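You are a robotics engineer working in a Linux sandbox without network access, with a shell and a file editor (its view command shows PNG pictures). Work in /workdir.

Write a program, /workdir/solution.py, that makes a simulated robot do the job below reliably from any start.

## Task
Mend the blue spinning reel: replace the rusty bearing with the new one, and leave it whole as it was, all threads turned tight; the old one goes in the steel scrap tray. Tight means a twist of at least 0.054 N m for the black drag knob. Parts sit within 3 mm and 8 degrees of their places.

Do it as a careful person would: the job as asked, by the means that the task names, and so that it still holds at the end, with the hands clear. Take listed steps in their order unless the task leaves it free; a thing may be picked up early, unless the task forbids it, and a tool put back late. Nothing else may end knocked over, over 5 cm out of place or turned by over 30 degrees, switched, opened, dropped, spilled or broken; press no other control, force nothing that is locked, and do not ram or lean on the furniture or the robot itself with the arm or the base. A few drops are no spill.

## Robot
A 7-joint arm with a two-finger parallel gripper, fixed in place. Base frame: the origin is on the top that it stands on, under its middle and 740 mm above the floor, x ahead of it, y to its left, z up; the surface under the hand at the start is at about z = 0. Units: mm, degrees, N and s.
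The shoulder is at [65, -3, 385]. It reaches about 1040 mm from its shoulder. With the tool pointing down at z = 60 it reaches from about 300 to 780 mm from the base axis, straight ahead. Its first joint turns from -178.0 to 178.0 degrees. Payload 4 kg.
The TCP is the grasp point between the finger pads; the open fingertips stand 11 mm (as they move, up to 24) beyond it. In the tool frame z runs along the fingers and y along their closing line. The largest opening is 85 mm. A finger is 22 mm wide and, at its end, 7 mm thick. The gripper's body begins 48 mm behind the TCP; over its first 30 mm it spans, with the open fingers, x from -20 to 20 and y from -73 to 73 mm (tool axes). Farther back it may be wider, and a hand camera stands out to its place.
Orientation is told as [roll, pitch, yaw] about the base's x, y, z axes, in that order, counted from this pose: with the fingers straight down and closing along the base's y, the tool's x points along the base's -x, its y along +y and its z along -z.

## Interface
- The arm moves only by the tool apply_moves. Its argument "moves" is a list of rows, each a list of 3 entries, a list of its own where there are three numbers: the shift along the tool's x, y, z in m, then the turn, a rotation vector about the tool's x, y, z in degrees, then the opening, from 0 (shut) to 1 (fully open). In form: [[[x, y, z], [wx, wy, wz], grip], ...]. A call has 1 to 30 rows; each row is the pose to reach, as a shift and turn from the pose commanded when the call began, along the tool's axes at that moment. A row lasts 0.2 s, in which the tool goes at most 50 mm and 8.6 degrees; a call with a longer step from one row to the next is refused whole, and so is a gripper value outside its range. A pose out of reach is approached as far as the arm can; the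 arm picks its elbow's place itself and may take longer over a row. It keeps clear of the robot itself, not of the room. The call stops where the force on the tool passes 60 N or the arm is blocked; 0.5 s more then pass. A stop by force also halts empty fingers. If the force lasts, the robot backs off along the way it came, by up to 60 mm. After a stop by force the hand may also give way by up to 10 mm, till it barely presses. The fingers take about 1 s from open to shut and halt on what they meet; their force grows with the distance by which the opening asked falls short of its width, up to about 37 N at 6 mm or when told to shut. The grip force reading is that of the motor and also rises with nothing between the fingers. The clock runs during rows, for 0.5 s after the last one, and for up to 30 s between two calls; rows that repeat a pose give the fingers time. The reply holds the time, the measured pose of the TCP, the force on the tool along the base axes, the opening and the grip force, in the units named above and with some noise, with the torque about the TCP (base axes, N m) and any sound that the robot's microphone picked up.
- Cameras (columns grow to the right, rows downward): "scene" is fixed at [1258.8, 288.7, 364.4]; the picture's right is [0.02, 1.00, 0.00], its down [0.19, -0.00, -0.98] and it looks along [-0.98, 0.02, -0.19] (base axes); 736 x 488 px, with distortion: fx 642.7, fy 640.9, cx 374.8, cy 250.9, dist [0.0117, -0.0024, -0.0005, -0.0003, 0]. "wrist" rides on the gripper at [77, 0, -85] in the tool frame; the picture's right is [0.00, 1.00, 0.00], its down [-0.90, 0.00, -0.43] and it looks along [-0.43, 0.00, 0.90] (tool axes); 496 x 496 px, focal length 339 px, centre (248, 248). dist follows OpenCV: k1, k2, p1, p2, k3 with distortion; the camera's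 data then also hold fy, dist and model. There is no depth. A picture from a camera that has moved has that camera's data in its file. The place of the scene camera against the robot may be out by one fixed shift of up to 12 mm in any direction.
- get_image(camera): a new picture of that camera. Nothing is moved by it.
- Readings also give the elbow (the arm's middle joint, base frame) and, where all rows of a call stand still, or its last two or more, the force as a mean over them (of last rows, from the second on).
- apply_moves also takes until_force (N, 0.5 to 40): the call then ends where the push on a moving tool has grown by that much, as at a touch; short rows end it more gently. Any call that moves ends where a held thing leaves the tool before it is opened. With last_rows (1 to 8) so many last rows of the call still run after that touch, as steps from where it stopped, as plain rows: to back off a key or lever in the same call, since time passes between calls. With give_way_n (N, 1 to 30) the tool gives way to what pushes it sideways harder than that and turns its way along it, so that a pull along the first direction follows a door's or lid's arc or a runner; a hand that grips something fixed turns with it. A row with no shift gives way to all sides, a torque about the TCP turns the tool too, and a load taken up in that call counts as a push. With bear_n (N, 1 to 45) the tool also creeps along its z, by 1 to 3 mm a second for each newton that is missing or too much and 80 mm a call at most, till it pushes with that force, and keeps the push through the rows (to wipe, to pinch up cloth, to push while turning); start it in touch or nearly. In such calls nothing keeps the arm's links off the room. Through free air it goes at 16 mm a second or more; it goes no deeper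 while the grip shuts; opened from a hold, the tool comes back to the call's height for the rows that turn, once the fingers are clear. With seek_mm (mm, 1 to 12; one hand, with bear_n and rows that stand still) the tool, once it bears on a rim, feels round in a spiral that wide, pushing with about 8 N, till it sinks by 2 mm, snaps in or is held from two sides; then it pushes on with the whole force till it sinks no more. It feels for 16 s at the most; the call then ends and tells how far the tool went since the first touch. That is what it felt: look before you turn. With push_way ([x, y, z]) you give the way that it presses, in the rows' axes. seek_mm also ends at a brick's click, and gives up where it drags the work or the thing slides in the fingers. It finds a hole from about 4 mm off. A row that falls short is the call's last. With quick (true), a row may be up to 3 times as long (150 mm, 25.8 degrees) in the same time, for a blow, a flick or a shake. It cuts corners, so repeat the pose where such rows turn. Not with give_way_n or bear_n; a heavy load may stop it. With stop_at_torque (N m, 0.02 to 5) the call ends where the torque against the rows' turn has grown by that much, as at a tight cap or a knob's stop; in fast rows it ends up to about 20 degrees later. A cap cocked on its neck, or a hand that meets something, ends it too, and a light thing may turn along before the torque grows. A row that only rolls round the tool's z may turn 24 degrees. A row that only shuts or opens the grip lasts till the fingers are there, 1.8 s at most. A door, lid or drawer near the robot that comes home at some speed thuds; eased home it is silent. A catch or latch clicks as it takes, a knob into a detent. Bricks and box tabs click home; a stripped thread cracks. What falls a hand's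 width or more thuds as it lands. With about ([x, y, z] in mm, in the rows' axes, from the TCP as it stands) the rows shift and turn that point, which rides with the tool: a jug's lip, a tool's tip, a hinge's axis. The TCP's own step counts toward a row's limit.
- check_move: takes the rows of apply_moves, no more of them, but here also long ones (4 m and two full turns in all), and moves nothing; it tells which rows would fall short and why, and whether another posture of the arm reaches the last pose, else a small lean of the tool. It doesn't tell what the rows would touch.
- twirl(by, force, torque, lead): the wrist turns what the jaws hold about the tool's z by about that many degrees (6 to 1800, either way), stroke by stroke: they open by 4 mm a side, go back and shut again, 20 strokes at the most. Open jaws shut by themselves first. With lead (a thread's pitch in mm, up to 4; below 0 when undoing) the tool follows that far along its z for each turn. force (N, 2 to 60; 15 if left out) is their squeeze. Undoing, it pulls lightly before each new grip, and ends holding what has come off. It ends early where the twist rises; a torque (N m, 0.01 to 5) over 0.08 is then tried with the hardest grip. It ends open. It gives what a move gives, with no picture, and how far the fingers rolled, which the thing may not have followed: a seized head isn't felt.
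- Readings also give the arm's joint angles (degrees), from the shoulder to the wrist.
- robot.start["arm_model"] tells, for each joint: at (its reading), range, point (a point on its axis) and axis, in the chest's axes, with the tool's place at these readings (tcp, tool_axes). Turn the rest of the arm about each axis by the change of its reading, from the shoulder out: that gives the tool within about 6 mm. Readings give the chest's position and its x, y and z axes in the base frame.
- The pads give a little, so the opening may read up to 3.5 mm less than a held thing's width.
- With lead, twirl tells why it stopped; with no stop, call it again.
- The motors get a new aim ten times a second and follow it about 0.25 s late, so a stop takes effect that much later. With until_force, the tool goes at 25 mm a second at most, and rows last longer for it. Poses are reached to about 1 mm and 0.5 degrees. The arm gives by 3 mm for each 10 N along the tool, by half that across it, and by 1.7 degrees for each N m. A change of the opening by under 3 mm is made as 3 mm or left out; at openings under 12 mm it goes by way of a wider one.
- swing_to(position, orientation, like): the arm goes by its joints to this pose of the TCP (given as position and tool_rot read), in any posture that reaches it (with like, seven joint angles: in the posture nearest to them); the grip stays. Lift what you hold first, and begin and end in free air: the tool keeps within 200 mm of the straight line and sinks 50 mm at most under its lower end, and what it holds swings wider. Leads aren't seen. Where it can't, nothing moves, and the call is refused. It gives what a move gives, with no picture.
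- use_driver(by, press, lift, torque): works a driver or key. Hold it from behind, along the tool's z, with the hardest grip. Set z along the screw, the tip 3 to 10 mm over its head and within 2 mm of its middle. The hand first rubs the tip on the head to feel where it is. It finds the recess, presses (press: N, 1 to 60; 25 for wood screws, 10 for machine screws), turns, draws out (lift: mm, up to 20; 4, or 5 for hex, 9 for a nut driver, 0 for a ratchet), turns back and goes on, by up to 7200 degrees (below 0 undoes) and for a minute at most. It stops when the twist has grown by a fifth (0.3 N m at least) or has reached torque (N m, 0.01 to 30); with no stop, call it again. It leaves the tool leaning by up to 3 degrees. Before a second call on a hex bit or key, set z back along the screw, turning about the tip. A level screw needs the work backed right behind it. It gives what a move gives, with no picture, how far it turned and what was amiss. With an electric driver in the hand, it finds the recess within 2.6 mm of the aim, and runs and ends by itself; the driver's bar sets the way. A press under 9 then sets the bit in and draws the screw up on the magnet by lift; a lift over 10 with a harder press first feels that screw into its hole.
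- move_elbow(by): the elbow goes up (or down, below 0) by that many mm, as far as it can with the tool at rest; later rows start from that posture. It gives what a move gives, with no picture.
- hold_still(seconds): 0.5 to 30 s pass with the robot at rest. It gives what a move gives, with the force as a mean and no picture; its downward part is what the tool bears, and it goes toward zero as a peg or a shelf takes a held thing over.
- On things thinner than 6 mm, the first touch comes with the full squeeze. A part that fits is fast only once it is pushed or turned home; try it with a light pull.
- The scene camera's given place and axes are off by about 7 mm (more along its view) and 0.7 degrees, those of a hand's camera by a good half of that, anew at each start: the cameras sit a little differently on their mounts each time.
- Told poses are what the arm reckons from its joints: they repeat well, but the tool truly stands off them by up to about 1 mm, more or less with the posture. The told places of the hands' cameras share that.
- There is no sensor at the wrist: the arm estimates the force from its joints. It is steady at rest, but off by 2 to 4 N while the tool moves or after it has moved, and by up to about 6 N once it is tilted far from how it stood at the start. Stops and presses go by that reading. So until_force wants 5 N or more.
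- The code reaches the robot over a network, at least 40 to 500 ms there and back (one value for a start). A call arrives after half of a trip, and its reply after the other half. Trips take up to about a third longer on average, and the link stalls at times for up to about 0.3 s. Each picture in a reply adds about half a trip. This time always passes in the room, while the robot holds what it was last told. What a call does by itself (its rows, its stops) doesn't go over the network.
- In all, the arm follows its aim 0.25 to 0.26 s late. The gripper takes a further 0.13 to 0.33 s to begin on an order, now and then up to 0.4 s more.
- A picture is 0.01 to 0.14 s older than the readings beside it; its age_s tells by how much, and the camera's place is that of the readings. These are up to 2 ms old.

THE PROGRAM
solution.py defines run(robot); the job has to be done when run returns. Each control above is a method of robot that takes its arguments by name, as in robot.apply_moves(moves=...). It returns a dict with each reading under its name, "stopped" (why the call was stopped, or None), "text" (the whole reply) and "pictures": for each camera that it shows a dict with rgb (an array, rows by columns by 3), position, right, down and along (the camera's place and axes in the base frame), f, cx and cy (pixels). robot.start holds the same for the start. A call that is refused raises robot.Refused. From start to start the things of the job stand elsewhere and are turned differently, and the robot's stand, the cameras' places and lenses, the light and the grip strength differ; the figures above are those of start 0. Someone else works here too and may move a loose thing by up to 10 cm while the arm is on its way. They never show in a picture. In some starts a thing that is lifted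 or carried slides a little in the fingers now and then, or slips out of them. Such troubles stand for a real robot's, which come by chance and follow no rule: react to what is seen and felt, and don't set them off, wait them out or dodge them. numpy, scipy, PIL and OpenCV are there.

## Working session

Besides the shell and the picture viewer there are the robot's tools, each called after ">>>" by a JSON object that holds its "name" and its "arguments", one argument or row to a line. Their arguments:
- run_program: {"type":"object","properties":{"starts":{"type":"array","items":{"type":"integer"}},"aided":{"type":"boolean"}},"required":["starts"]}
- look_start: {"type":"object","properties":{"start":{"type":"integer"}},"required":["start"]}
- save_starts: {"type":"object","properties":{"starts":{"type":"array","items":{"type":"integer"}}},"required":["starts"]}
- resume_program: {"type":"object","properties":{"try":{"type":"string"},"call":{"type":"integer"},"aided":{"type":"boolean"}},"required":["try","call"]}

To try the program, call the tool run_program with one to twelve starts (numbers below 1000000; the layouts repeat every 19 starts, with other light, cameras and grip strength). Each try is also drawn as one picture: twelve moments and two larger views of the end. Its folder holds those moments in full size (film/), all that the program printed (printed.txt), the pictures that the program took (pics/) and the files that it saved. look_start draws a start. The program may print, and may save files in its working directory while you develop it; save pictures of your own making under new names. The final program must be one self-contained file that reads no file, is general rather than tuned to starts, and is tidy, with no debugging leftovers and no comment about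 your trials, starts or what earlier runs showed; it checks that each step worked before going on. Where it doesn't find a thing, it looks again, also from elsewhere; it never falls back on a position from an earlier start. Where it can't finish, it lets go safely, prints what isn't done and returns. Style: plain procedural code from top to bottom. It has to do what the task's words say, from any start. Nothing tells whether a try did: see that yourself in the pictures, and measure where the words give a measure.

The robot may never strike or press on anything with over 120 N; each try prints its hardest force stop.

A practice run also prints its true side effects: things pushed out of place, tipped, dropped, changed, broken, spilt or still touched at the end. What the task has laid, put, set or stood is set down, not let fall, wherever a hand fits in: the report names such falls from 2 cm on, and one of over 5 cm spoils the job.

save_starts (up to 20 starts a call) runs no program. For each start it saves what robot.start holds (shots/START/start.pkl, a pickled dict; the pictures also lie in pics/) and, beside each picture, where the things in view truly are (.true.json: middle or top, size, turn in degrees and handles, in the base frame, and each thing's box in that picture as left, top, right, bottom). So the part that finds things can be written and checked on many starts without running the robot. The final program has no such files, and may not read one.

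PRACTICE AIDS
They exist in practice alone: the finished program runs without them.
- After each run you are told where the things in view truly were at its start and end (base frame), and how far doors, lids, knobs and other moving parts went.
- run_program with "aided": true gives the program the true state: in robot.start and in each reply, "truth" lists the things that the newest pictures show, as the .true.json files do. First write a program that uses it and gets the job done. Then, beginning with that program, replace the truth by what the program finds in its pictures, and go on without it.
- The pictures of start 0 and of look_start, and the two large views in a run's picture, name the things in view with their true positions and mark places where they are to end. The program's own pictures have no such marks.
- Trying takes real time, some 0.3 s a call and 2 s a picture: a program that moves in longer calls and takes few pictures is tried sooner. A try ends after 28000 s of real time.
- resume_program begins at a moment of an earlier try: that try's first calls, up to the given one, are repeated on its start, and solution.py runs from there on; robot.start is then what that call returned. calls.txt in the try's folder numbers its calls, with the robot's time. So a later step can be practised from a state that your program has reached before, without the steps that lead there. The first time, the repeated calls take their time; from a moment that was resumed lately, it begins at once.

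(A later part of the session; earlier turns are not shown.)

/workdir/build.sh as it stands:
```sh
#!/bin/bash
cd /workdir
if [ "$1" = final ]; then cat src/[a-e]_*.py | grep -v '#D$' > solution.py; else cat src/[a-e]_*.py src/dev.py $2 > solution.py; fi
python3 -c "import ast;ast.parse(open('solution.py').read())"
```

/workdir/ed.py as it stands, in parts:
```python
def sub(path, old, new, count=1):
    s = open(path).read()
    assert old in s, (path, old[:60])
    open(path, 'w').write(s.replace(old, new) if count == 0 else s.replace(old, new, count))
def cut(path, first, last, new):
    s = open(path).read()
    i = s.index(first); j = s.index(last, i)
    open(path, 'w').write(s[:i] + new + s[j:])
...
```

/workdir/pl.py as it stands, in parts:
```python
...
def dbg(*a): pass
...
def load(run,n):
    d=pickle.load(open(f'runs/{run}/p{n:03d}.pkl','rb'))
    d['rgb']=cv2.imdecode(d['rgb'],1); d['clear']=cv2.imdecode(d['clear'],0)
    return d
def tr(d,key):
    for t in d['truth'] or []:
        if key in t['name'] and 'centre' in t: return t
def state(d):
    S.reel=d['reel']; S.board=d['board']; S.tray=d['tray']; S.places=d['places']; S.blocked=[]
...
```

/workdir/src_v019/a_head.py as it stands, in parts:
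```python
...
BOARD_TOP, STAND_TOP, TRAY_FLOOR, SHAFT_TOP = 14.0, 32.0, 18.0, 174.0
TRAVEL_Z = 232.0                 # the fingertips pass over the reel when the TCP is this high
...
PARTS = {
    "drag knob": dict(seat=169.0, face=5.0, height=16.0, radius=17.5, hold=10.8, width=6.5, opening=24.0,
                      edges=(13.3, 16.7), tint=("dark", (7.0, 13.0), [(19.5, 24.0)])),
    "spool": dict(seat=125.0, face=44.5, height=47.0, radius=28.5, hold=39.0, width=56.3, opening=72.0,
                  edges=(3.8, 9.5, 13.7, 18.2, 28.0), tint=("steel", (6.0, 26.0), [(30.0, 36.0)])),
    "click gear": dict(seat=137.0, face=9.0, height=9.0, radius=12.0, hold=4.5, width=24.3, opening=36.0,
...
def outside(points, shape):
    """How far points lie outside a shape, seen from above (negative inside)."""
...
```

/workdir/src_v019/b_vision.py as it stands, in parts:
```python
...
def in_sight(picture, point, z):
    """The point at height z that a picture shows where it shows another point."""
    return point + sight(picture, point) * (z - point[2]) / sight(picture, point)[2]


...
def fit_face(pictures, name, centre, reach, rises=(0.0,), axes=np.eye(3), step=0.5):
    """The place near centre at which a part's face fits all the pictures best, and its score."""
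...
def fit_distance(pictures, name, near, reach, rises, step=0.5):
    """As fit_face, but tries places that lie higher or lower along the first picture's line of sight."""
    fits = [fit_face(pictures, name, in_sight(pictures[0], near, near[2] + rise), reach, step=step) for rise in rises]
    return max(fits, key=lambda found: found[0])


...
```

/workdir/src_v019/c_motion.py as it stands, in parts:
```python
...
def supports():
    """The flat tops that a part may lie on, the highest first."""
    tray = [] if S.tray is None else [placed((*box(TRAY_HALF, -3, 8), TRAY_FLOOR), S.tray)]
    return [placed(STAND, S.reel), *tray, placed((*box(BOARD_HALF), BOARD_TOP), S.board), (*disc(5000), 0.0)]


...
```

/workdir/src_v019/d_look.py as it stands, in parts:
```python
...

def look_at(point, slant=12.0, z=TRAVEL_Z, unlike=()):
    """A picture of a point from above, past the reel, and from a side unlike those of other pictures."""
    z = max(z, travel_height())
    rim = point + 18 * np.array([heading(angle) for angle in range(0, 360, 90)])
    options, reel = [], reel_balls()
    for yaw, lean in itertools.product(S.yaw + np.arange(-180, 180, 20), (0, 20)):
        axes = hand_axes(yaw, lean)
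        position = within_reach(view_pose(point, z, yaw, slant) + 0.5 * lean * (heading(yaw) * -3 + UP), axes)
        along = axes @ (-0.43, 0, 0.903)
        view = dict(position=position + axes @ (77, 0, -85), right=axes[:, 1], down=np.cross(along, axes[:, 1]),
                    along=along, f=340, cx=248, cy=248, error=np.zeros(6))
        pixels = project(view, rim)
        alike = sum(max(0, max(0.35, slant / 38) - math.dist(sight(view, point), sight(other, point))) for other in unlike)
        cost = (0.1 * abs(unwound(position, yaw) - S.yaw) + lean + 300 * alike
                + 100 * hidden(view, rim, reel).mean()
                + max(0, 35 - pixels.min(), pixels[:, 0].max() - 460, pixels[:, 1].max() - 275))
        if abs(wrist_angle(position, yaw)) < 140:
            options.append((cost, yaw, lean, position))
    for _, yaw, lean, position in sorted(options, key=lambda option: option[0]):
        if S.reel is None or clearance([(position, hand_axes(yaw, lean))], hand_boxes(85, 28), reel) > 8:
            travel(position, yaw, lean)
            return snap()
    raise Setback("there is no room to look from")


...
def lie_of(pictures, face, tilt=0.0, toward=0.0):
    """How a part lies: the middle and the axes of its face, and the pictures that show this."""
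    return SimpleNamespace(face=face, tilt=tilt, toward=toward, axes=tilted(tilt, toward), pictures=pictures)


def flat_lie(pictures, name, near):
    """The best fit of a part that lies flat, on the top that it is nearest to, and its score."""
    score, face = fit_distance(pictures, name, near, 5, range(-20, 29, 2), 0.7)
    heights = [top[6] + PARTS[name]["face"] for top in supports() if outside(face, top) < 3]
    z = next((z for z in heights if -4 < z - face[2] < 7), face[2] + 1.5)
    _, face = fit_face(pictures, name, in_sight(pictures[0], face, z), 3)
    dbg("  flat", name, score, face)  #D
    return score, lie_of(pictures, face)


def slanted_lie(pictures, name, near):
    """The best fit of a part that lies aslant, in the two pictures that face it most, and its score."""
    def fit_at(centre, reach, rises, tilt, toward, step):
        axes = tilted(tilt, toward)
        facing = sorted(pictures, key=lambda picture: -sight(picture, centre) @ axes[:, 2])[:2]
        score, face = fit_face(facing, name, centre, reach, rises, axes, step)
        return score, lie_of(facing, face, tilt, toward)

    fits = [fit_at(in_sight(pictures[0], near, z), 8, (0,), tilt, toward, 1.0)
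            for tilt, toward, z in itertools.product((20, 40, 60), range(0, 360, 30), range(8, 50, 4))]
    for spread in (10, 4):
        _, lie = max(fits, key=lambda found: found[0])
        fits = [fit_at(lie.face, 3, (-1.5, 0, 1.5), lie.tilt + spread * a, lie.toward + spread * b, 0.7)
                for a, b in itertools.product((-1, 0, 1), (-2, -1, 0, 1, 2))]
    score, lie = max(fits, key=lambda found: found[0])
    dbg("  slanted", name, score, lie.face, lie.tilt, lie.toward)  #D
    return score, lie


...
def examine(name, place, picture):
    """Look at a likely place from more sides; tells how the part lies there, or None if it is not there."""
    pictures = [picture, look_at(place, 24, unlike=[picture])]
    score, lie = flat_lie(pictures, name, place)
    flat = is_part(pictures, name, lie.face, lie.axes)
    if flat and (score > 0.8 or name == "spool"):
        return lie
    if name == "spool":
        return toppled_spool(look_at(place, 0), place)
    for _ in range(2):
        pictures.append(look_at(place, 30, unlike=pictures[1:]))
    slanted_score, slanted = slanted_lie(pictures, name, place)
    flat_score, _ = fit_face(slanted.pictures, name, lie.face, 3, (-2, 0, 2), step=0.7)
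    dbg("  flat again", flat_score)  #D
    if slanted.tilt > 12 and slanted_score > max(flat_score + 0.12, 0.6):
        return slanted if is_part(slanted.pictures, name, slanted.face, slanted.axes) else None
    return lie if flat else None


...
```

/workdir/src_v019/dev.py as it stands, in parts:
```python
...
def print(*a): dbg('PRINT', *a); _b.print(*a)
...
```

```bash
cd /workdir && cat src/e_task.py
```

```text
# ---------------------------------------------------------------- handling parts

def close_on(name, underside, width=None, square=True):
    """Shut the fingers on a part whose underside is at a height, and check that they hold it."""
    width = PARTS[name]["width"] if width is None else width
    found = set_grip(0)
    if abs(found - width) > (2.5 if square else 4.0):
        set_grip(max(found + 12, PARTS[name]["opening"]))
        raise Setback(f"the fingers closed to {found} mm and missed the {name}")
    S.held = SimpleNamespace(name=name, width=found, drop=S.position[2] - underside, square=square,
                             lean=0.0, slide=0.0, bite=3.0, hold=PARTS[name]["hold"], offset=np.zeros(3))
    S.places.pop(name, None)


def let_go():
    name, width = S.held.name, S.held.width
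    S.held = None
    S.parked_at[name] = S.yaw
    set_grip(max(width + 11, PARTS[name]["opening"] - 4))


def reach_for(position, force=7.0, tries=2):
    """Go straight to a position by feel; tells whether nothing was in the way."""
    for _ in range(tries):
        distance = np.linalg.norm(position - S.aim)
        if distance < 1 or feel(distance, force, way=(position - S.aim) / distance) < 1.5:
            return True
    return False


def lower(position, early, late):
    """Come down to a touch that is due between early mm over and late mm under a position."""
    if not reach_for(position + early * UP, 8.0, 3):
        return False
    for _ in range(3):
        if feel(S.aim[2] - position[2] + late, 5.5, 1.5, -UP) == 0 or S.position[2] < position[2] + 1.5:
            break
    return True


def grip_options(name, lie, yaws):
    """The ways to have a loose part between the pads, each with its cost; a square grip is the cheapest."""
    options = []
    for yaw, lean, depth in itertools.product(yaws, np.arange(-60, 61, 7.5), (3.0, 1.5)):
        slant = lean - slope_along(lie, yaw)
        cost = 45 * bool(lie.tilt or lean or depth < 3) + 0.4 * abs(slant) + 10 * (3 - depth)
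        if name != "drag knob":                              # as it was set down, so that it goes back as it was
            cost += 38 * (abs(wrap(yaw - S.parked_at.get(name, yaw))) > 1)
        cost += sum(max(0, 60 - 2 * np.hypot(wrap(yaw - a), lean - b)) for a, b in S.failed_grips)
        if abs(slant) < (91 if lie.tilt == 90 else 62) and abs(slope_along(lie, yaw + 90)) < 6:
            options.append((cost, yaw, lean, *((0.0, 2 * depth) if lie.tilt == 90 else between_pads(slant, depth))))
    return options


def slope_along(lie, yaw):
    """The lean of a hand at a yaw that stands square to a part's face."""
    return lie.tilt * np.cos(np.radians(yaw - lie.toward))


def plan_grip(name, lie):
    """A hand pose to take a loose part; it is a square one, if there is room for that."""
    part = PARTS[name]
    all_round = (lie.toward if lie.tilt else S.parked_at.get(name, 0.0)) + np.arange(0, 360, 10)
    holds = [(0, all_round, part["height"] / 2 if lie.tilt == 90 else part["hold"], part["width"], part["opening"])]
    if name == "drag knob":                                  # by its fin, or else by its rim
        fin = fin_direction(lie.pictures[-1], lie.face)
        holds = [(0, (fin, fin + 180), *holds[0][2:]), (70, all_round, *KNOB_RIM)]
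    grips = []
    for extra, yaws, hold, width, opening in holds:
        if not grips or grips[0].cost > extra:
            point = lie.face + (hold - part["face"]) * lie.axes[:, 2]
            grip = choose_pose(point, width, opening, grip_options(name, lie, yaws), (name,))
            if grip:
                vars(grip).update(cost=grip.cost + extra, hold=hold, width=width, opening=opening,
                                  square=not (extra or lie.tilt or grip.lean) and grip.bite == 3)
                grips.append(grip)
    if not grips:
        raise Setback(f"there is no room to grip the {name}")
    return min(grips, key=lambda grip: grip.cost)


def pick_up(name):
    """Find a loose part and take hold of it; it may not sit square in the fingers."""
    part = PARTS[name]
    lie = find_part(name)
    if lie is None:
        raise GiveUp(f"the {name} was not found")
    grip = plan_grip(name, lie)
    dbg("grasp", name, grip)  #D
    way = hand_axes(grip.yaw, grip.lean)[:, 2]
    to_grip = (grip.hold - part["face"]) * lie.axes[:, 2] + grip.offset
    come_before(lie.face + to_grip, grip.yaw, grip.lean, 55, grip.opening)
    see_again(name, lie)
    if name == "drag knob" and grip.square:
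        move(S.aim, S.yaw + wrap(fin_direction(lie.pictures[-1], lie.face) - S.yaw, 180))
    position = lie.face + to_grip
    free = reach_for(position - (part["height"] - grip.hold + 8) * way)
    if free:                                                 # the fingertips are now just over the part
        see_again(name, lie)
        if math.dist(lie.face + to_grip, position) > 3:
            raise Setback(f"the {name} has moved")
    S.failed_grips.append((grip.yaw, grip.lean))
    if not (free and reach_for(position)):
        S.tray_is_stale = True
        raise Setback(f"the fingers met something beside the {name}")
    close_on(name, lie.face[2] - part["face"], grip.width, grip.square)
    vars(S.held).update(lean=grip.lean - slope_along(lie, grip.yaw), slide=grip.slide, bite=grip.bite, hold=grip.hold)
    if not grip.lean:
        move(S.aim + 25 * UP, step=8)
    elif not (reach_for(S.aim + 2 * UP) and reach_for(S.aim - 50 * way, 9.0)):
        let_go()
        raise Setback(f"the {name} caught on something")
    S.failed_grips.clear()


def free_spot():
    """A place on the board for the held part, near the shaft and apart from other things, with a hand pose."""
    held, part = S.held, PARTS[S.held.name]
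    offsets = grid(220, 10).reshape(-1, 2)
    spots = at_height(S.board, BOARD_TOP) + offsets @ (heading(S.board[2]), heading(S.board[2] + 90))
    spots = spots[outside(spots, placed(box(BOARD_HALF), S.board)) < -part["radius"] - 6]
    cost = np.linalg.norm(spots[:, :2] - S.reel[:2], axis=1)
    cost += 60 * (outside(spots, placed(LEAFLET_SHAPES[0], S.reel)) < 75)
    apart = 46 if held.name == "spool" else 30
    gaps = [(gap_to(spots, [ball]), max(apart, ball[3] + 3)) for ball in part_balls()]
    gaps += [(gap_to(spots, reel_balls()), 14 if held.square else 50), (outside(spots, placed(STAND, S.reel)), 14),
             (outside(spots, placed(box(TRAY_HALF), S.tray)), apart)]
    for gap, wanted in gaps:
        cost += 5 * np.maximum(wanted + part["radius"] - gap, 0) + 1e4 * (gap < part["radius"] + 6)

    yaws = S.yaw + np.arange(-180, 180, 15)
    square_grips = [(0, yaw, 0.0, 0.0, 3.0) for yaw in yaws]
    leans = [held.lean - np.clip(held.lean, -less, less) for less in range(0, 41, 10)]
    best = None
    for index in np.argsort(cost)[:150]:
        if cost[index] > 1e4 or (best and cost[index] > best[0]):
            break
        pose = choose_pose(spots[index] + part["hold"] * UP, part["width"], part["opening"], square_grips)
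        if pose is None or pose.room < 6:                    # it could not be picked up squarely from there
            continue
        point = spots[index] + held.hold * UP
        for lean in [] if held.square else leans:            # what slant is left, the part loses as it is let go
            slant = np.radians(abs(lean - held.lean))
            point = spots[index] + (held.hold * np.cos(slant) + part["radius"] * np.sin(slant)) * UP
            options = [(np.degrees(slant), yaw, lean, held.slide, held.bite) for yaw in yaws]
            pose = choose_pose(point + 3 * UP, held.width, held.width + 12, options)
            if pose:
                break
        if pose and (not best or cost[index] + 3 * pose.cost < best[0]):
            best = (cost[index] + 3 * pose.cost, spots[index], point + pose.offset, pose)
    if best is None:
        raise GiveUp(f"there is no room on the board for the {held.name}")
    return best[1:]


def put_down():
    """Set the held part down on a free place of the board."""
    name, radius = S.held.name, PARTS[S.held.name]["radius"]
    for _ in range(6):
        spot, position, pose = free_spot()
        dbg("spot", name, spot, pose)  #D
        travel(within_reach(at_height(spot + 30 * heading(pose.yaw) * (name == "spool"), travel_height())), pose.yaw)
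        picture = snap()
        colours, seen, points = flat_view(picture, spot, radius + 20, 1.0)
        seen &= (outside(points, (*spot[:2], 0, 0, 0, radius + 14)) < 0) & ~hidden(picture, points, obstacles())
        seen &= (outside(points, placed(box(BOARD_HALF), S.board)) < -7) & (outside(points, placed(STAND, S.reel)) > 8)
        taken = (tint(colours, "mat") < 0.2) & seen & (colours.min(axis=-1) > 0)
        dbg("  taken", taken.sum(), seen.sum())  #D
        if taken.sum() < 50:
            early = 7 if S.held.square else 14
            come_before(position + early * UP, pose.yaw, pose.lean, 45)
            if lower(position, early, 8):
                let_go()
                S.places[name] = S.last_seen[name] = spot
                withdraw()
                return
        S.blocked.append((*spot[:2], BOARD_TOP + 15, radius + 10))
        S.tray_is_stale = True
    raise Setback(f"no free place was found for the {name}")


def fetch(name):
    """Pick a loose part up so that it sits square in the fingers, by way of a free place if need be."""
    for _ in range(4):
        pick_up(name)
        if S.held.square:
            return
        put_down()
    raise Setback(f"the {name} could not be gripped squarely")


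def grip_position():
    """Where the TCP stands to grip the top part on the shaft."""
    part = PARTS[top_part()]
    return at_height(S.reel, part["seat"] + S.rise + part["hold"] - 3 + tip_reach(part["width"]))


def grip_top_part(yaw):
    """Bring the open fingers down round the top part on the shaft, and shut them."""
    name, position = top_part(), grip_position()
    come_before(position, yaw, 0.0, max(14, SHAFT_TOP + 32 - position[2]), PARTS[name]["opening"])
    if not reach_for(position):
        raise Setback(f"the fingers met something beside the {name}")
    close_on(name, PARTS[name]["seat"] + S.rise)


def lift_off_shaft():
    """Draw the held part up off the shaft; tells whether it came."""
    for _ in range(3):
        if feel(S.aim[2] - S.held.drop - SHAFT_TOP - 6, 7.0) < 1:
            S.stack.pop()
            S.rise = 0.0
            return True
    return False


def turn_strokes():
    """The yaws between which the hand turns the knob, half a turn apart."""
    middle = bearing_of(at_height(S.reel, 0) - S.shoulder) + 180
    return middle - 90, middle + 90


def grip_fin():
    """Look at the knob on the shaft and take hold of its fin."""
    low, high = turn_strokes()
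    picture = find_shaft(S.yaw if low <= S.yaw <= high else low + 90)
    fin = fin_direction(picture, top_face())
    S.first_fin = fin if S.first_fin is None else S.first_fin
    grip_top_part(low + (fin - low) % 180)


def regrip_fin(yaw):
    """Open wider than the fin is long, turn the empty hand by half a turn to yaw, and grip again."""
    S.held = None
    set_grip(46)
    raise_elbow()
    if glide(grip_position(), yaw, 0.0, turn=13):
        raise Setback("the hand met something while it turned back")
    close_on("drag knob", PARTS["drag knob"]["seat"] + S.rise)


def turn_knob(yaw, turn, press=0.0, **options):
    """Turn the held knob about the shaft to a yaw, following its thread; tells whether it was stopped."""
    start, z = S.yaw, S.position[2] - press
    shaft = S.aim + S.aim_axes @ S.held.offset
    yaws = np.linspace(start, yaw, int(np.ceil(abs(yaw - start) / turn)) + 2)[1:]
    way = [[*at_height(shaft - hand_axes(a) @ S.held.offset, z + THREAD_PITCH * (a - start) / 360), a, 0.0] for a in yaws]
    stopped = follow(np.array(way), **options)
    S.rise = float(np.clip(S.rise + THREAD_PITCH * (S.yaw - start) / 360, 0, THREAD_LENGTH))
    return stopped


def knob_is_free():
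    """Pull lightly: a knob that is on its thread holds the hand back."""
    before = S.position[2]
    glide(at_height(S.aim, before + 2.6))
    dbg("pull", S.position[2] - before, S.reply["contact_force"], S.rise)  #D
    return S.position[2] - before > 0.8


def unscrew_knob():
    grip_fin()
    low, high = turn_strokes()
    for _ in range(20):
        if turn_knob(high, 13):
            raise Setback("the drag knob does not turn")
        if S.rise > THREAD_LENGTH - 1 and knob_is_free() and lift_off_shaft():
            return
        regrip_fin(low)
    raise GiveUp("the drag knob does not come off")


def take_off(name):
    """Take the top part off the shaft, and hold it."""
    if name == "drag knob":
        unscrew_knob()
        return
    find_shaft(working_yaw())
    grip_top_part(working_yaw())
    if not lift_off_shaft():
        raise Setback(f"the {name} does not come off the shaft")


def bring_over_shaft(name, yaw):
    """Hold a part just over the tip of the shaft, with its bore in line."""
    for patience in (1.5, 2.5, 6.0):
        find_shaft(yaw)
        fetch(name)
        travel(at_height(S.reel, travel_height()), yaw)
        offset = offset_in_hand(snap())
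        if offset is not None and np.linalg.norm(offset) < patience:
            position = at_height(S.reel - offset, SHAFT_TOP + S.held.drop + 7)
            move(at_height(position, S.aim[2]))
            move(position, step=15)
            S.held.offset = S.aim_axes.T @ offset
            return
        S.held.square = False
        put_down()
    raise Setback(f"the {name} does not sit square in the fingers")


def put_on(name):
    """Slide a loose part down the shaft to its seat, and let go of it."""
    bring_over_shaft(name, working_yaw())
    S.stack.append(name)
    seated = PARTS[name]["seat"] + S.held.drop
    feel(16, 5.5, 1.5)
    for _ in range(3):
        if S.position[2] < SHAFT_TOP + S.held.drop - 5:
            feel(S.position[2] - seated - 3, 6.0)
            feel(min(9, S.position[2] - seated + 5), 5.5, 1.5)
        if S.position[2] < seated + 2.5:
            break
        if not send([(S.aim, S.aim_axes)] * 3, bear_n=8, seek_mm=5):
            take_in(S.reply, as_aim=True)
            S.aim[2] -= 0.3 * S.reply["contact_force"][2]
            glide(at_height(S.aim, S.position[2]))
    dbg("seated", name, S.position[2] - seated)  #D
    if not seated - 4 < S.position[2] < seated + 8 and lift_off_shaft():
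        raise Setback(f"the {name} does not come to rest on its seat")
    let_go()
    withdraw()


def is_tight(slack):
    """Turn on by single degrees: a knob that is home answers with a twist well over the slack reading."""
    for _ in range(3):
        twist = take_in(S.robot.hold_still(seconds=0.5))["torque"][2] - max(slack, 0.0)
        dbg("twist", S.yaw, twist, slack, S.reply["width"], S.rise)  #D
        if twist > TIGHT_TWIST:
            print(f"The drag knob is tight: {twist:.2f} N m.")
            return True
        glide(S.aim, S.yaw - 1.5, turn=0.75)
    return False


def start_knob():
    """Set the knob on the shaft, so that its fin will end as it was, and turn it till its thread has caught."""
    low, _ = turn_strokes()
    bring_over_shaft("drag knob", low + 50 + (S.first_fin + 360 * THREAD_LENGTH / THREAD_PITCH - low - 50) % 180)
    if feel(13, 5.5, 1.0) == 0:
        raise Setback("the drag knob did not meet the shaft")
    dbg("knob touch", S.position[2] - S.held.drop)  #D
    S.stack.append("drag knob")
    S.rise = THREAD_LENGTH
    turn_knob(max(low - 50, S.yaw - 200), 7.5, press=1.5)
    if knob_is_free() and lift_off_shaft():
        raise Setback("the thread of the drag knob did not catch")


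def tighten_knob():
    if not S.held:
        grip_fin()
    low, high = turn_strokes()
    slack = S.reply["torque"][2]
    for _ in range(18):
        if S.yaw < low + 1:
            regrip_fin(S.yaw + 180)
            slack = S.reply["torque"][2]
        if turn_knob(low, 13 if S.rise > 1.2 else 4, stop_at_torque=TIGHT_TWIST) and is_tight(slack):
            S.rise = 0.0
            let_go()
            withdraw()
            return
    if knob_is_free():
        lift_off_shaft()
    raise Setback("the drag knob does not come tight")


def put_in_tray():
    """Set the held rusty bearing down on the floor of the tray."""
    held, poses = S.held, []
    options = [(0.7 * abs(lean), yaw, lean, held.slide, held.bite)
               for yaw in S.yaw + np.arange(-180, 180, 15) for lean in range(-30, 31, 5)]
    for u, v in itertools.product((0, -12, 12), (0, -9, 9)):
        point = at_height(placed((u, v, 0), S.tray), TRAY_FLOOR + 7)
        pose = choose_pose(point, held.width, held.width + 11, options)
        if pose:
            poses.append((pose.cost + 0.3 * np.hypot(u, v), point + pose.offset - 2.5 * UP, pose))
    if not poses:
        raise Setback("there is no room for the hand over the scrap tray")
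    _, position, pose = min(poses, key=lambda option: option[0])
    dbg("tray pose", position, pose)  #D
    come_before(position + 9 * UP, pose.yaw, pose.lean, 66)
    score, tray = fit_tray(snap(), S.tray, 30)
    dbg("tray near", score, tray)  #D
    if score < 0.4 or np.linalg.norm(tray[:2] - S.tray[:2]) > 14 or not lower(position, 9, 14):
        raise Setback("the scrap tray is no longer where it was")
    let_go()
    S.last_seen[held.name] = at_height(S.position, TRAY_FLOOR)
    withdraw()


# ---------------------------------------------------------------- the steps of the job

def survey():
    find_board()
    calibrate_camera()
    find_tray()
    if find_part("new bearing") is None:
        raise GiveUp("the new bearing was not found")


def look_on_shaft(name):
    """See whether a part is on the shaft and how far over its seat, and keep both; tells whether it is."""
    S.stack = [other for other in S.stack if other != name]
    rise = height_on_shaft(name, top_part())
    S.stack += [name] * (rise is not None)
    S.rise = max(0.0, rise or 0.0)
    return rise is not None


def remove(name):
    """Take a part off the reel and park it."""
    if name in S.stack:
        take_off(name)
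    if S.held:
        put_down()
    elif find_part(name) is None:
        raise GiveUp(f"the {name} is lost")


def scrap(name):
    """Bring the rusty bearing into the tray, and see that it lies there."""
    find_tray()
    if name in S.stack:
        take_off(name)
    if not S.held:
        fetch(name)
    put_in_tray()
    check_scrap(name)


def check_scrap(name):
    if find_part(name) is None:
        raise GiveUp(f"the {name} is lost")
    find_tray()
    if outside(S.places[name], placed(box(TRAY_HALF), S.tray)) > -5:
        raise Setback(f"the {name} lies outside the scrap tray")


def fit(name):
    """Put a part on the shaft, and see that it is on its seat."""
    if S.held:
        put_down()
    if name not in S.stack:
        put_on(name)
    if not look_on_shaft(name):
        raise Setback(f"the {name} is not on the shaft")
    if S.rise > 2.5:
        take_off(name)
        raise Setback(f"the {name} was not on its seat")
    S.rise = 0.0


def screw_on(name):
    """Put the knob on, turn it tight, and see that it is down on the spool."""
    if S.held:
        put_down()
    if name not in S.stack:
        start_knob()
    tighten_knob()
    if not look_on_shaft(name):
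        raise Setback("the drag knob is not on the shaft")
    if S.rise > 2.5:
        unscrew_knob()
        raise Setback("the drag knob was tight but not down on the spool")


def attempt(step, *parts):
    """Do a step; after a setback, draw back and begin it anew."""
    for _ in range(7):
        try:
            if S.lost:
                look_on_shaft(S.lost)
                S.lost = None
            if S.tray_is_stale and not S.held:
                S.tray_is_stale, S.blocked = False, []
                find_tray()
            step(*parts)
            return
        except Setback as setback:
            print(f"{setback}; trying again")
            draw_back()
    raise GiveUp("too many attempts failed")


def draw_back():
    """Go up and away; the knob is let go of if it is on its thread."""
    try:
        if S.held and S.held.name in S.stack:
            let_go()
        elif not S.held and S.reply["width"] < 20:
            set_grip(30)
        withdraw()
    except Setback as setback:
        print(setback)


def leave():
    """Set down what is still in the hand, and take the hand clear of everything."""
    for _ in range(3):
        try:
            draw_back()
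            if S.held:
                put_down()
            move(within_reach(at_height(S.aim, max(S.aim[2], 330))), lean=0.0)
            return
        except (Setback, GiveUp, S.robot.Refused) as reason:
            print(reason)
    if S.held:
        feel(S.aim[2], 6.0)
        let_go()
        draw_back()


def run(robot):
    model = robot.start["arm_model"]
    joints = np.array(model["point"]) + robot.start["chest position"]
    S.__dict__.clear()
    S.__dict__.update(
        robot=robot, grip=1.0, held=None, yaw=0.0, camera_error=np.zeros(6),
        shoulder=at_height(joints[0], joints[1][2]),
        links=np.linalg.norm(np.diff([*joints[1::2], robot.start["position"]], axis=0), axis=1),
        board=None, reel=None, tray=None, tray_is_stale=False, blocked=[], places={}, last_seen={},
        parked_at={}, failed_grips=[], entry=None, first_fin=None, lost=None, rise=0.0,
        stack=["rusty bearing", "click gear", "spool", "drag knob"])
    take_in(robot.start, as_aim=True)
    S.yaw = bearing_of(S.position - S.shoulder) + 180 + model["at"][6]
    take_in(robot.start, as_aim=True)

    steps = [("find the reel, the tray and the new bearing", survey),
             ("take off the drag knob", remove, "drag knob"),
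             ("take off the spool", remove, "spool"),
             ("take off the click gear", remove, "click gear"),
             ("put the rusty bearing in the scrap tray", scrap, "rusty bearing"),
             ("fit the new bearing", fit, "new bearing"),
             ("fit the click gear", fit, "click gear"),
             ("fit the spool", fit, "spool"),
             ("screw the drag knob tight", screw_on, "drag knob")]
    for index, (words, step, *parts) in enumerate(steps):
        dbg("=====", words)  #D
        try:
            attempt(step, *parts)
        except (GiveUp, robot.Refused) as reason:
            print(f"Stopped: {reason}. Not done: {'; '.join(step[0] for step in steps[index:])}.")
            break
    else:
        print("The reel is mended.")
    leave()
```

```bash
cd /workdir && cat ed.py pl.py src/dev.py && grep -h -E "  flat " runs/016_*/log.txt | awk '{print $2,$3,$4,$5,$6,$7,$8,$9}' | sort | head -80; ls runs
```

```text
def sub(path, old, new, count=1):
    s = open(path).read()
    assert old in s, (path, old[:60])
    open(path, 'w').write(s.replace(old, new) if count == 0 else s.replace(old, new, count))
def cut(path, first, last, new):
    s = open(path).read()
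    i = s.index(first); j = s.index(last, i)
    open(path, 'w').write(s[:i] + new + s[j:])
A, B, C, D, E = 'src/a_head.py', 'src/b_vision.py', 'src/c_motion.py', 'src/d_look.py', 'src/e_task.py'
import pickle,glob,re
exec(''.join(open(f).read() for f in sorted(glob.glob('src/[a-e]_*.py'))))
np.set_printoptions(suppress=True, precision=2, linewidth=200)
def dbg(*a): pass
def keep(p): pass
def load(run,n):
    d=pickle.load(open(f'runs/{run}/p{n:03d}.pkl','rb'))
    d['rgb']=cv2.imdecode(d['rgb'],1); d['clear']=cv2.imdecode(d['clear'],0)
    return d
def tr(d,key):
    for t in d['truth'] or []:
        if key in t['name'] and 'centre' in t: return t
def state(d):
    S.reel=d['reel']; S.board=d['board']; S.tray=d['tray']; S.places=d['places']; S.blocked=[]
def show(ims,name,nc=6):
    h=max(i.shape[0] for i in ims);w=max(i.shape[1] for i in ims); nr=(len(ims)+nc-1)//nc
    M=np.zeros((nr*h,nc*w,3),np.uint8)
    for k,i in enumerate(ims): M[k//nc*h:k//nc*h+i.shape[0],k%nc*w:k%nc*w+i.shape[1]]=np.clip(i,0,255)
    cv2.imwrite(name,M[...,::-1])

# ======== development wrapper
import pickle as _pk, time as _tm, traceback as _tb
np.set_printoptions(suppress=True, precision=2, linewidth=220)
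_LOG = open('log.txt', 'w'); _N = [0]; _T0 = _tm.time(); _T = {}
def _f(x):
    if isinstance(x, (float, np.floating)): return '%.2f' % x
    if isinstance(x, SimpleNamespace): return ' '.join(f'{k}={_f(v)}' for k, v in vars(x).items())
    return str(x)
import builtins as _b
def dbg(*a): _b.print(*[_f(x) for x in a], file=_LOG, flush=True)
def print(*a): dbg('PRINT', *a); _b.print(*a)
def keep(p):
    _N[0] += 1
    d = {k: v for k, v in p.items() if k not in ('rgb', 'clear')}
    d.update(rgb=cv2.imencode('.png', p['rgb'])[1], clear=cv2.imencode('.png', p['clear'])[1], tcp=S.position, axes=S.axes, held=vars(S.held) if S.held else None, truth=_T.get('t'), reel=None if S.reel is None else S.reel.copy(), board=S.board, tray=S.tray, places=dict(S.places))
    _pk.dump(d, open('p%03d.pkl' % _N[0], 'wb'))
    dbg('PIC', _N[0], ' | '.join('%s %s t%s y%s' % (t['name'].split()[-1] if 'bear' not in t['name'] and 'spool' not in t['name'] else t['name'].split()[0], t['centre'], t['tilt'], t['yaw']) for t in _T.get('t') or [] if 'centre' in t and not t['name'].startswith(('reel s', 'spinning'))).replace('.0', ''))
class _Wrap:
    def __init__(s, r): s.r = r; s.start = r.start; s.Refused = r.Refused
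    def __getattr__(s, n):
        def call(**k):
            try: r = getattr(s.r, n)(**k)
            except s.r.Refused as e: dbg('REFUSED', n, e); raise
            _T['t'] = r.get('truth')
            if n != 'get_image':
                o = {a: b for a, b in k.items() if a != 'moves'}
                dbg('   .', n[:5], len(k.get('moves', [])), o or '', r['time'], '(%d)' % (_tm.time() - _T0), r['position'], r['tool_rot'], 'F', r['contact_force'], 'Tz', r['torque'][2], 'w', r['width'], 'j', [round(r['joint angles'][i]) for i in (0, 2, 6)])
                std = ('time','position','tool_rot','contact_force','torque','width','grip_force','joint angles','elbow','chest','joints allow','mean force')
                ex = [l for l in r['text'].split('\n') if not l.startswith(std)]
                if ex: dbg('     >>', ' | '.join(ex).replace("the force on the tool changed by as much as was asked; the commanded pose now lies on the row's line, as far along as the tool got", 'touch')[:300])
            return r
        return call
_run = run
def run(robot):
    t = _tm.process_time(); t1 = _tm.time()
    try: _run(_Wrap(robot))
    except Exception: dbg(_tb.format_exc()); raise
    finally: dbg('CPU', _tm.process_time() - t, 'wall', _tm.time() - t1)
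002_start0
003_start0
004_start0
005_start0
006_start0
007_start0
008_start0
009_start0
010_start0
011_start0
012_start0
013_start0
013_start12
014_start0
014_start13
014_start3
014_start9
015_start1
015_start10
015_start11
015_start14
015_start15
015_start16
015_start2
015_start4
015_start5
015_start6
015_start7
015_start8
016_start0
016_start12
016_start13
016_start14
016_start15
016_start16
016_start17
016_start18
016_start3
016_start6
016_start8
016_start9
017_start17
018_start17
019_start13
019_start19
019_start20
019_start21
019_start22
019_start23
019_start24
019_start25
019_start26
019_start28
019_start32
019_start36
```

```bash
cd /workdir && grep -v -E "^   \.|touch$|^PIC" runs/019_start23/log.txt | head -120
```

```text
===== find the reel, the tray and the new bearing
board 0.77 [553.06  86.38  44.  ] reel 1.36 [548.91 102.05  44.  ]
cal 0.85 [549.16 102.95 174.  ]
cal 0.89 [548.21 103.67 171.  ]
cal 0.98 [548.7 102.3 170. ]
cal 0.98 [548.93 102.78 171.  ]
cal 0.99 [548.28 102.83 170.  ]
calibrated [ -0.45   2.    -2.97   0.07   0.07  -0.11 548.3  102.86] [ 0.16 -0.59  0.03  0.44 -0.56 -0.06  0.06  0.12  0.4  -0.06  0.    0.3  -0.24  0.26 -0.32 -0.11  0.5  -0.74  0.24  0.24 -0.36]
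tray 1.00 [672.77 231.81  40.  ]
tray again 1.00 [671.85 230.52  40.  ]
  likely new bearing 0.54 [684.88  66.12  23.  ]
  flat new bearing 0.75 [687.51  62.95  23.  ]
  is_part new bearing [687.51  62.95  23.  ] [0. 0. 1.] [0.1  0.85] [-0.01  0.85]
  slanted new bearing 1.09 [686.86  62.79  22.31] 26 200
  flat again 1.17
  likely new bearing 0.97 [685.86  63.17  23.  ]
  flat new bearing 1.14 [686.29  63.59  23.  ]
  is_part new bearing [686.29  63.59  23.  ] [0. 0. 1.] [0.81 0.81] [0.59 0.79]
===== take off the drag knob
  is_part drag knob [548.61 102.84 174.  ] [0. 0. 1.] [0.68] [0.64]
pull 0.10 [0.1, 1.4, -6.0] 4.16
pull 0.00 [1.5, 1.5, -7.5] 4.66
pull 3.40 [-0.5, 0.2, 0.0] 4.92
spot drag knob [586.8   -6.15  14.  ] offset=[ 0.   0.  21.4] yaw=236.88 lean=0.00 slide=0.00 bite=3.00 room=15.77 cost=1.80
  taken 0 3054
===== take off the spool
  is_part spool [548.69 102.54 169.5 ] [0. 0. 1.] [0.51] [0.6]
spot spool [437.96 -24.77  14.  ] offset=[ 0.    0.   17.04] yaw=104.00 lean=0.00 slide=0.00 bite=3.00 room=15.24 cost=1.20
  taken 0 5485
===== take off the click gear
  is_part click gear [548.49 102.4  146.  ] [0. 0. 1.] [0.5] [0.71]
spot click gear [673.86 119.63  14.  ] offset=[ 0.    0.   21.09] yaw=149.00 lean=0.00 slide=0.00 bite=3.00 room=18.27 cost=0.60
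  taken 0 2109
===== put the rusty bearing in the scrap tray
tray 1.00 [671.49 229.42  40.  ]
  is_part rusty bearing [548.73 102.38 137.  ] [0. 0. 1.] [0.54] [0.65]
tray pose [671.49 229.42  43.9 ] offset=[ 0.   0.  21.4] yaw=134.00 lean=0 slide=0.00 bite=3.00 room=9.79 cost=10.43
tray near 0.98 [673.45 227.54  40.  ]
  likely rusty bearing 0.98 [670.33 229.93  23.  ]
  flat rusty bearing 1.06 [670.42 229.83  27.  ]
  is_part rusty bearing [670.42 229.83  27.  ] [0. 0. 1.] [0.82 0.81] [0.63 0.41]
tray 0.95 [672.44 227.33  40.  ]
===== fit the new bearing
  is_part collar [548.54 102.78 128.  ] [0. 0. 1.] [0.66] [0.66]
  likely new bearing 1.08 [686.77  63.26  23.  ]
  likely new bearing 0.48 [671.79 231.09  23.  ]
  flat new bearing 1.30 [686.6   63.27  23.  ]
  is_part new bearing [686.6   63.27  23.  ] [0. 0. 1.] [0.91 0.88] [0.92 0.85]
grasp new bearing offset=[ 0.   0.  21.4] yaw=270.00 lean=0.00 slide=0.00 bite=3.00 room=15.62 cost=0.16 hold=4.50 width=19.70 opening=32.00 square=True
  again [0.56 1.07 0.  ]
  is_part new bearing [687.15  64.34  23.  ] [0. 0. 1.] [0.8  0.71] [0.95 0.56]
  again [-0.22  0.39  0.  ]
  is_part new bearing [686.94  64.73  23.  ] [0. 0. 1.] [0.82 0.76] [0.94 0.88]
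in hand new bearing 1.17 [-0.51 -0.18  0.  ]
seated new bearing 0.00
height on shaft new bearing [-0.48  0.5  -2.  ] 1.04 0.54
  is_part new bearing [548.06 103.28 135.  ] [0. 0. 1.] [0.58 0.69] [0.73 0.91]
===== fit the click gear
  is_part new bearing [548.55 103.13 137.  ] [0. 0. 1.] [0.51] [0.77]
  likely click gear 1.11 [673.6  120.24  23.  ]
  flat click gear 1.22 [673.61 120.29  23.  ]
  is_part click gear [673.61 120.29  23.  ] [0. 0. 1.] [0.84 0.84] [0.88 0.71]
grasp click gear offset=[ 0.    0.   21.09] yaw=148.90 lean=0.00 slide=0.00 bite=3.00 room=18.00 cost=5.00 hold=4.50 width=24.30 opening=36.00 square=True
  again [ 1.05 -0.33  0.  ]
  is_part click gear [674.66 119.96  23.  ] [0. 0. 1.] [0.7  0.68] [0.86 0.63]
  again [0.09 0.07 0.  ]
  is_part click gear [674.75 120.02  23.  ] [0. 0. 1.] [0.76 0.69] [0.75 0.87]
in hand click gear 0.95 [ 0.43 -0.66 -0.  ]
seated click gear 0.10
height on shaft click gear [-0.52 -0.12 -2.  ] 0.98 0.08
  is_part click gear [548.04 103.01 144.  ] [0. 0. 1.] [0.5 0.6] [0.76 0.96]
===== fit the spool
  is_part click gear [548.24 102.65 146.  ] [0. 0. 1.] [0.5] [0.71]
  likely spool 1.12 [438.04 -23.52  58.5 ]
  flat spool 1.06 [437.96 -23.32  58.5 ]
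  is_part spool [437.96 -23.32  58.5 ] [0. 0. 1.] [0.66 0.61] [1.   0.85]
grasp spool offset=[ 0.    0.   17.04] yaw=104.10 lean=0.00 slide=0.00 bite=3.00 room=13.96 cost=8.87 hold=39.00 width=56.30 opening=72.00 square=True
  again [ 0.65 -0.75  0.  ]
  is_part spool [438.61 -24.08  58.5 ] [0. 0. 1.] [0.59 0.55] [0.78 0.84]
  again [-0.   -0.44  0.  ]
  is_part spool [438.61 -24.52  58.5 ] [0. 0. 1.] [0.58 0.57] [0.7 0.8]
in hand spool 0.67 [ 0.96 -0.64 -0.  ]
seated spool -0.20
height on shaft spool [-0.91  0.41 -2.  ] 0.75 0.12
  is_part spool [547.33 103.06 167.5 ] [0. 0. 1.] [0.48 0.54] [0.62 0.33]
===== screw the drag knob tight
  is_part spool [548.38 103.39 169.5 ] [0. 0. 1.] [0.49] [0.39]
  likely drag knob 0.86 [587.89  -6.59  19.  ]
  likely drag knob 0.61 [486.87 114.85  19.  ]
  likely drag knob 0.60 [540.69  85.75  19.  ]
  flat drag knob 0.87 [588.24  -6.43  19.  ]
  is_part drag knob [588.24  -6.43  19.  ] [0. 0. 1.] [0.58 0.59] [0.57 0.6 ]
grasp drag knob offset=[ 0.   0.  21.4] yaw=57.27 lean=0.00 slide=0.00 bite=3.00 room=19.71 cost=0.06 hold=10.80 width=6.50 opening=24.00 square=True
  again [-0.09  0.03  0.  ]
  is_part drag knob [588.15  -6.4   19.  ] [0. 0. 1.] [0.7  0.58] [0.75 0.6 ]
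  again [ 0.   -0.17  0.  ]
  is_part drag knob [588.16  -6.57  19.  ] [0. 0. 1.] [0.61 0.7 ] [0.84 0.75]
in hand drag knob 0.53 [ 2.   -0.11 -0.01]
spot drag knob [572.66  -5.9   14.  ] offset=[ 0.   0.  21.4] yaw=138.77 lean=0.00 slide=0.00 bite=3.00 room=18.27 cost=2.40
  taken 0 3091
  is_part spool [548.2  103.48 169.5 ] [0. 0. 1.] [0.49] [0.39]
  likely drag knob 0.91 [572.95  -7.07  19.  ]
  likely drag knob 0.61 [489.96 115.9   19.  ]
  likely drag knob 0.60 [468.16  94.62  19.  ]
  flat drag knob 0.86 [573.63  -7.59  19.  ]
  is_part drag knob [573.63  -7.59  19.  ] [0. 0. 1.] [0.62 0.51] [0.63 0.58]
grasp drag knob offset=[ 0.   0.  21.4] yaw=139.22 lean=0.00 slide=0.00 bite=3.00 room=19.57 cost=3.22 hold=10.80 width=6.50 opening=24.00 square=True
  again [0.26 0.4  0.  ]
  is_part drag knob [573.9   -7.19  19.  ] [0. 0. 1.] [0.68 0.52] [0.84 0.6 ]
  again [ 0.1 -0.3  0. ]
  is_part drag knob [574.    -7.48  19.  ] [0. 0. 1.] [0.54 0.66] [0.87 0.83]
in hand drag knob 0.49 [ 0.75 -0.51  0.  ]
knob touch 174.10
pull 0.10 [-2.8, -2.8, -2.3] 4.52
     >> stopped in row 16: the torque grew by the amount asked; the commanded pose is now the measured one
twist 226.10 0.18 0.16 6.80 0.00
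twist 224.60 0.52 0.16 6.80 0.00
PRINT The drag knob is tight: 0.52 N m.
height on shaft drag knob [ 0.42 -0.32  0.  ] 0.95 0.43
  is_part drag knob [548.62 103.17 174.  ] [0. 0. 1.] [0.68 0.69] [0.64 0.49]
```

```bash
cd /workdir && cat > /tmp/fix1.py <<'EOF'
from ed import *
sub(D, '''def look_at(point, slant=12.0, z=TRAVEL_Z, unlike=()):
    """A picture of a point from above, past the reel, and from a side unlike those of other pictures."""''',
'''def look_at(point, slant=12.0, z=TRAVEL_Z, unlike=(), apart=0.35):
    """A picture of a point from above, past the reel, from a direction apart from those of other pictures."""''')
sub(D, "max(0, max(0.35, slant / 38) - math.dist", "max(0, apart - math.dist")
sub(D, "pictures.append(look_at(place, 30, unlike=pictures[1:]))", "pictures.append(look_at(place, 30, unlike=pictures[1:], apart=0.8))")
EOF
python3 -c "exec(open('/tmp/fix1.py').read())" && grep -n "alike" src_v016/d_look.py src/d_look.py; grep -h -E "  flat (drag|click|spool|rusty|new)" runs/016_*/log.txt runs/015_*/log.txt | head -5; grep -h -B1 -A3 -E "  flat drag" runs/019_start26/log.txt | grep -v -E "^   \.|^PIC" | head -40
```

```text
src_v016/d_look.py:43:        alike = sum(max(0, 0.35 - np.linalg.norm(sight - (point - other["position"]) / (point - other["position"])[2]))
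src_v016/d_look.py:45:        cost = (0.1 * abs(unwound(position, yaw) - S.yaw) + lean + 300 * alike
src/d_look.py:42:        alike = sum(max(0, apart - math.dist(sight(view, point), sight(other, point))) for other in unlike)
src/d_look.py:43:        cost = (0.1 * abs(unwound(position, yaw) - S.yaw) + lean + 300 * alike
  flat drag knob 0.75 [660.04  -4.27   5.  ]
  is_part drag knob [660.04  -4.27   5.  ] [0. 0. 1.] [0.53 0.45] [0.52 0.38]
--
  flat drag knob 0.72 [660.13  -4.03  10.5 ]
  is_part drag knob [660.13  -4.03  10.5 ] [0. 0. 1.] [0.54 0.47] [0.54 0.31]
--
  flat drag knob 0.77 [660.81  -4.2   19.  ]
  is_part drag knob [660.81  -4.2   19.  ] [0. 0. 1.] [0.61 0.45] [0.55 0.42]
```

```bash
cd /workdir && grep -h -E "  flat (drag|click|spool|rusty|new)" runs/019_*/log.txt runs/018_*/log.txt | sed 's/[][]//g' | awk '{ if ($2=="spool") print $2,$3,$NF; else print $2,$4,$NF}' | sort | awk '{printf "%s | ", $0} END {print ""}'
```

```text
click 1.10 23. | click 1.11 23. | click 1.13 23. | click 1.14 23. | click 1.17 23. | click 1.17 23. | click 1.18 23. | click 1.18 23. | click 1.19 23. | click 1.19 23. | click 1.19 23. | click 1.20 23. | click 1.22 23. | click 1.22 23. | click 1.22 23. | drag 0.72 10.5 | drag 0.73 19. | drag 0.75 5. | drag 0.77 19. | drag 0.77 19. | drag 0.77 19. | drag 0.80 19. | drag 0.81 19. | drag 0.82 19. | drag 0.83 19. | drag 0.84 19. | drag 0.84 19. | drag 0.86 19. | drag 0.87 19. | drag 0.87 19. | drag 0.88 19. | drag 0.89 19. | drag 0.95 19. | drag 0.99 19. | drag 1.00 19. | new 0.44 16.5 | new 0.44 9. | new 0.50 9. | new 0.67 9. | new 0.75 23. | new 1.12 23. | new 1.12 23. | new 1.13 23. | new 1.14 23. | new 1.16 9. | new 1.16 9. | new 1.19 23. | new 1.20 23. | new 1.21 23. | new 1.22 23. | new 1.22 23. | new 1.23 23. | new 1.24 23. |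 new 1.25 23. | new 1.26 23. | new 1.26 23. | new 1.26 23. | new 1.26 23. | new 1.29 23. | new 1.29 23. | new 1.29 23. | new 1.30 23. | new 1.30 23. | new 1.31 23. | new 1.32 23. | rusty 0.90 27. | rusty 0.94 27. | rusty 0.99 27. | rusty 0.99 27. | rusty 1.01 27. | rusty 1.02 27. | rusty 1.02 27. | rusty 1.04 27. | rusty 1.05 27. | rusty 1.06 27. | rusty 1.06 27. | rusty 1.12 27. | spool 0.23 58.5 | spool 0.98 58.5 | spool 1.00 58.5 | spool 1.02 58.5 | spool 1.03 58.5 | spool 1.05 58.5 | spool 1.05 58.5 | spool 1.05 58.5 | spool 1.06 58.5 | spool 1.06 58.5 | spool 1.06 58.5 | spool 1.07 58.5 | spool 1.07 58.5 | spool 1.08 58.5 | spool 1.09 58.5 | 
```

```bash
cd /workdir && cat > /tmp/fix2.py <<'EOF'
from ed import *
cut(D, 'def flat_lie(', 'def slanted_lie(', '''def flat_lie(pictures, name, near):
    """The best fit of a part that lies flat, on a known top unless it clearly does not, and its score."""
    score, face = fit_distance(pictures, name, near, 5, range(-20, 29, 2), 0.7)
    dbg("  flat", name, score, face)  #D
    for top in supports():
        z = top[6] + PARTS[name]["face"]
        resting_score, resting = fit_face(pictures, name, in_sight(pictures[0], face, z), 3)
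        if outside(resting, top) < 3 and (-4 < z - face[2] < 7 or resting_score > score - 0.08):
            return score, lie_of(pictures, resting)
    return score, lie_of(pictures, in_sight(pictures[0], face, face[2] + 1.5))


''')
EOF
python3 -c "exec(open('/tmp/fix2.py').read())"
cat > t16.py <<'EOF'
import pl,sys,glob,re
from pl import *
from multiprocessing import Pool
KEY={'drag knob':'knob','spool':'spool','click gear':'gear','rusty bearing':'rusty','new bearing':'new'}
jobs=[]
for f in sorted(glob.glob('runs/019_*/log.txt')):
    run=f.split('/')[1]; n=0; lik=[]
    for l in open(f):
        if l.startswith('PIC'): n=int(l.split()[1])
        m=re.match(r'  flat (drag knob|spool|click gear|rusty bearing|new bearing) (\S+) \[(.*)\]',l)
        if m: jobs.append((run,n,m[1],float(m[2]),np.array(m[3].split(),float)))
def go(j):
    run,n,name,sc,face=j
    a,b=load(run,n-1),load(run,n); state(b)
    near=in_sight(a,face,BOARD_TOP+PARTS[name]['face'])
    s,lie=flat_lie([a,b],name,near)
    t=tr(b,KEY[name])
    return (run,n,name,sc,face,round(s,2),lie.face,t and t['centre'],t and t['tilt'])
with Pool(4) as p:
    for r in p.imap(go,jobs):
        if abs(r[4][2]-r[6][2])>0.1 or r[3]<0.8: print(*r)
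EOF
nproc; time python3 t16.py
```

```text
2
019_start13 13 new bearing 0.5 [368.23 515.02   9.  ] 0.51 [368.24 515.02   9.  ] [370.0, 514.0, 11.0] 52
019_start13 30 new bearing 0.44 [367.65 514.14  16.5 ] 0.45 [368.36 514.15   9.  ] [369.0, 514.0, 10.0] 52
019_start22 24 rusty bearing 1.02 [767.91  40.51  27.  ] 1.02 [768.03  38.74  20.5 ] [768.0, 40.0, 20.0] 15
019_start23 13 new bearing 0.75 [687.51  62.95  23.  ] 0.76 [687.51  62.95  23.  ] [687.0, 63.0, 18.0] 0
019_start25 52 drag knob 0.77 [540.93 142.74  19.  ] 0.77 [540.94 142.77  19.  ] [541.0, 143.0, 22.0] 0
019_start26 52 drag knob 0.75 [660.04  -4.27   5.  ] 0.75 [660.8   -4.22  19.  ] [662.0, -5.0, 22.0] 0
019_start26 58 drag knob 0.72 [660.13  -4.03  10.5 ] 0.72 [660.66  -4.33  19.  ] [662.0, -5.0, 22.0] 0
019_start26 64 drag knob 0.77 [660.81  -4.2   19.  ] 0.76 [660.81  -4.2   19.  ] [662.0, -5.0, 22.0] 0
019_start32 13 new bearing 0.67 [369.01 516.2    9.  ] 0.68 [369.01 516.23   9.  ] [370.0, 514.0, 11.0] 52
019_start32 30 new bearing 0.44 [368.93 519.21   9.  ] 0.45 [368.93 519.17   9.  ] [370.0, 514.0, 10.0] 53
019_start36 68 drag knob 0.77 [540.24 140.99  19.  ] 0.78 [540.24 140.98  19.  ] [540.0, 141.0, 22.0] 0
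real	0m17.642s
user	0m34.313s
sys	0m0.216s
```

```bash
cd /workdir && ./build.sh && python3 lint.py | grep -v "unused local"
```

```text
unused []
S attrs not initialised ['__dict__', 'aim', 'aim_axes', 'axes', 'lean', 'position', 'reply']
long lines [1537, 1539, 1549, 1550, 1552]
```

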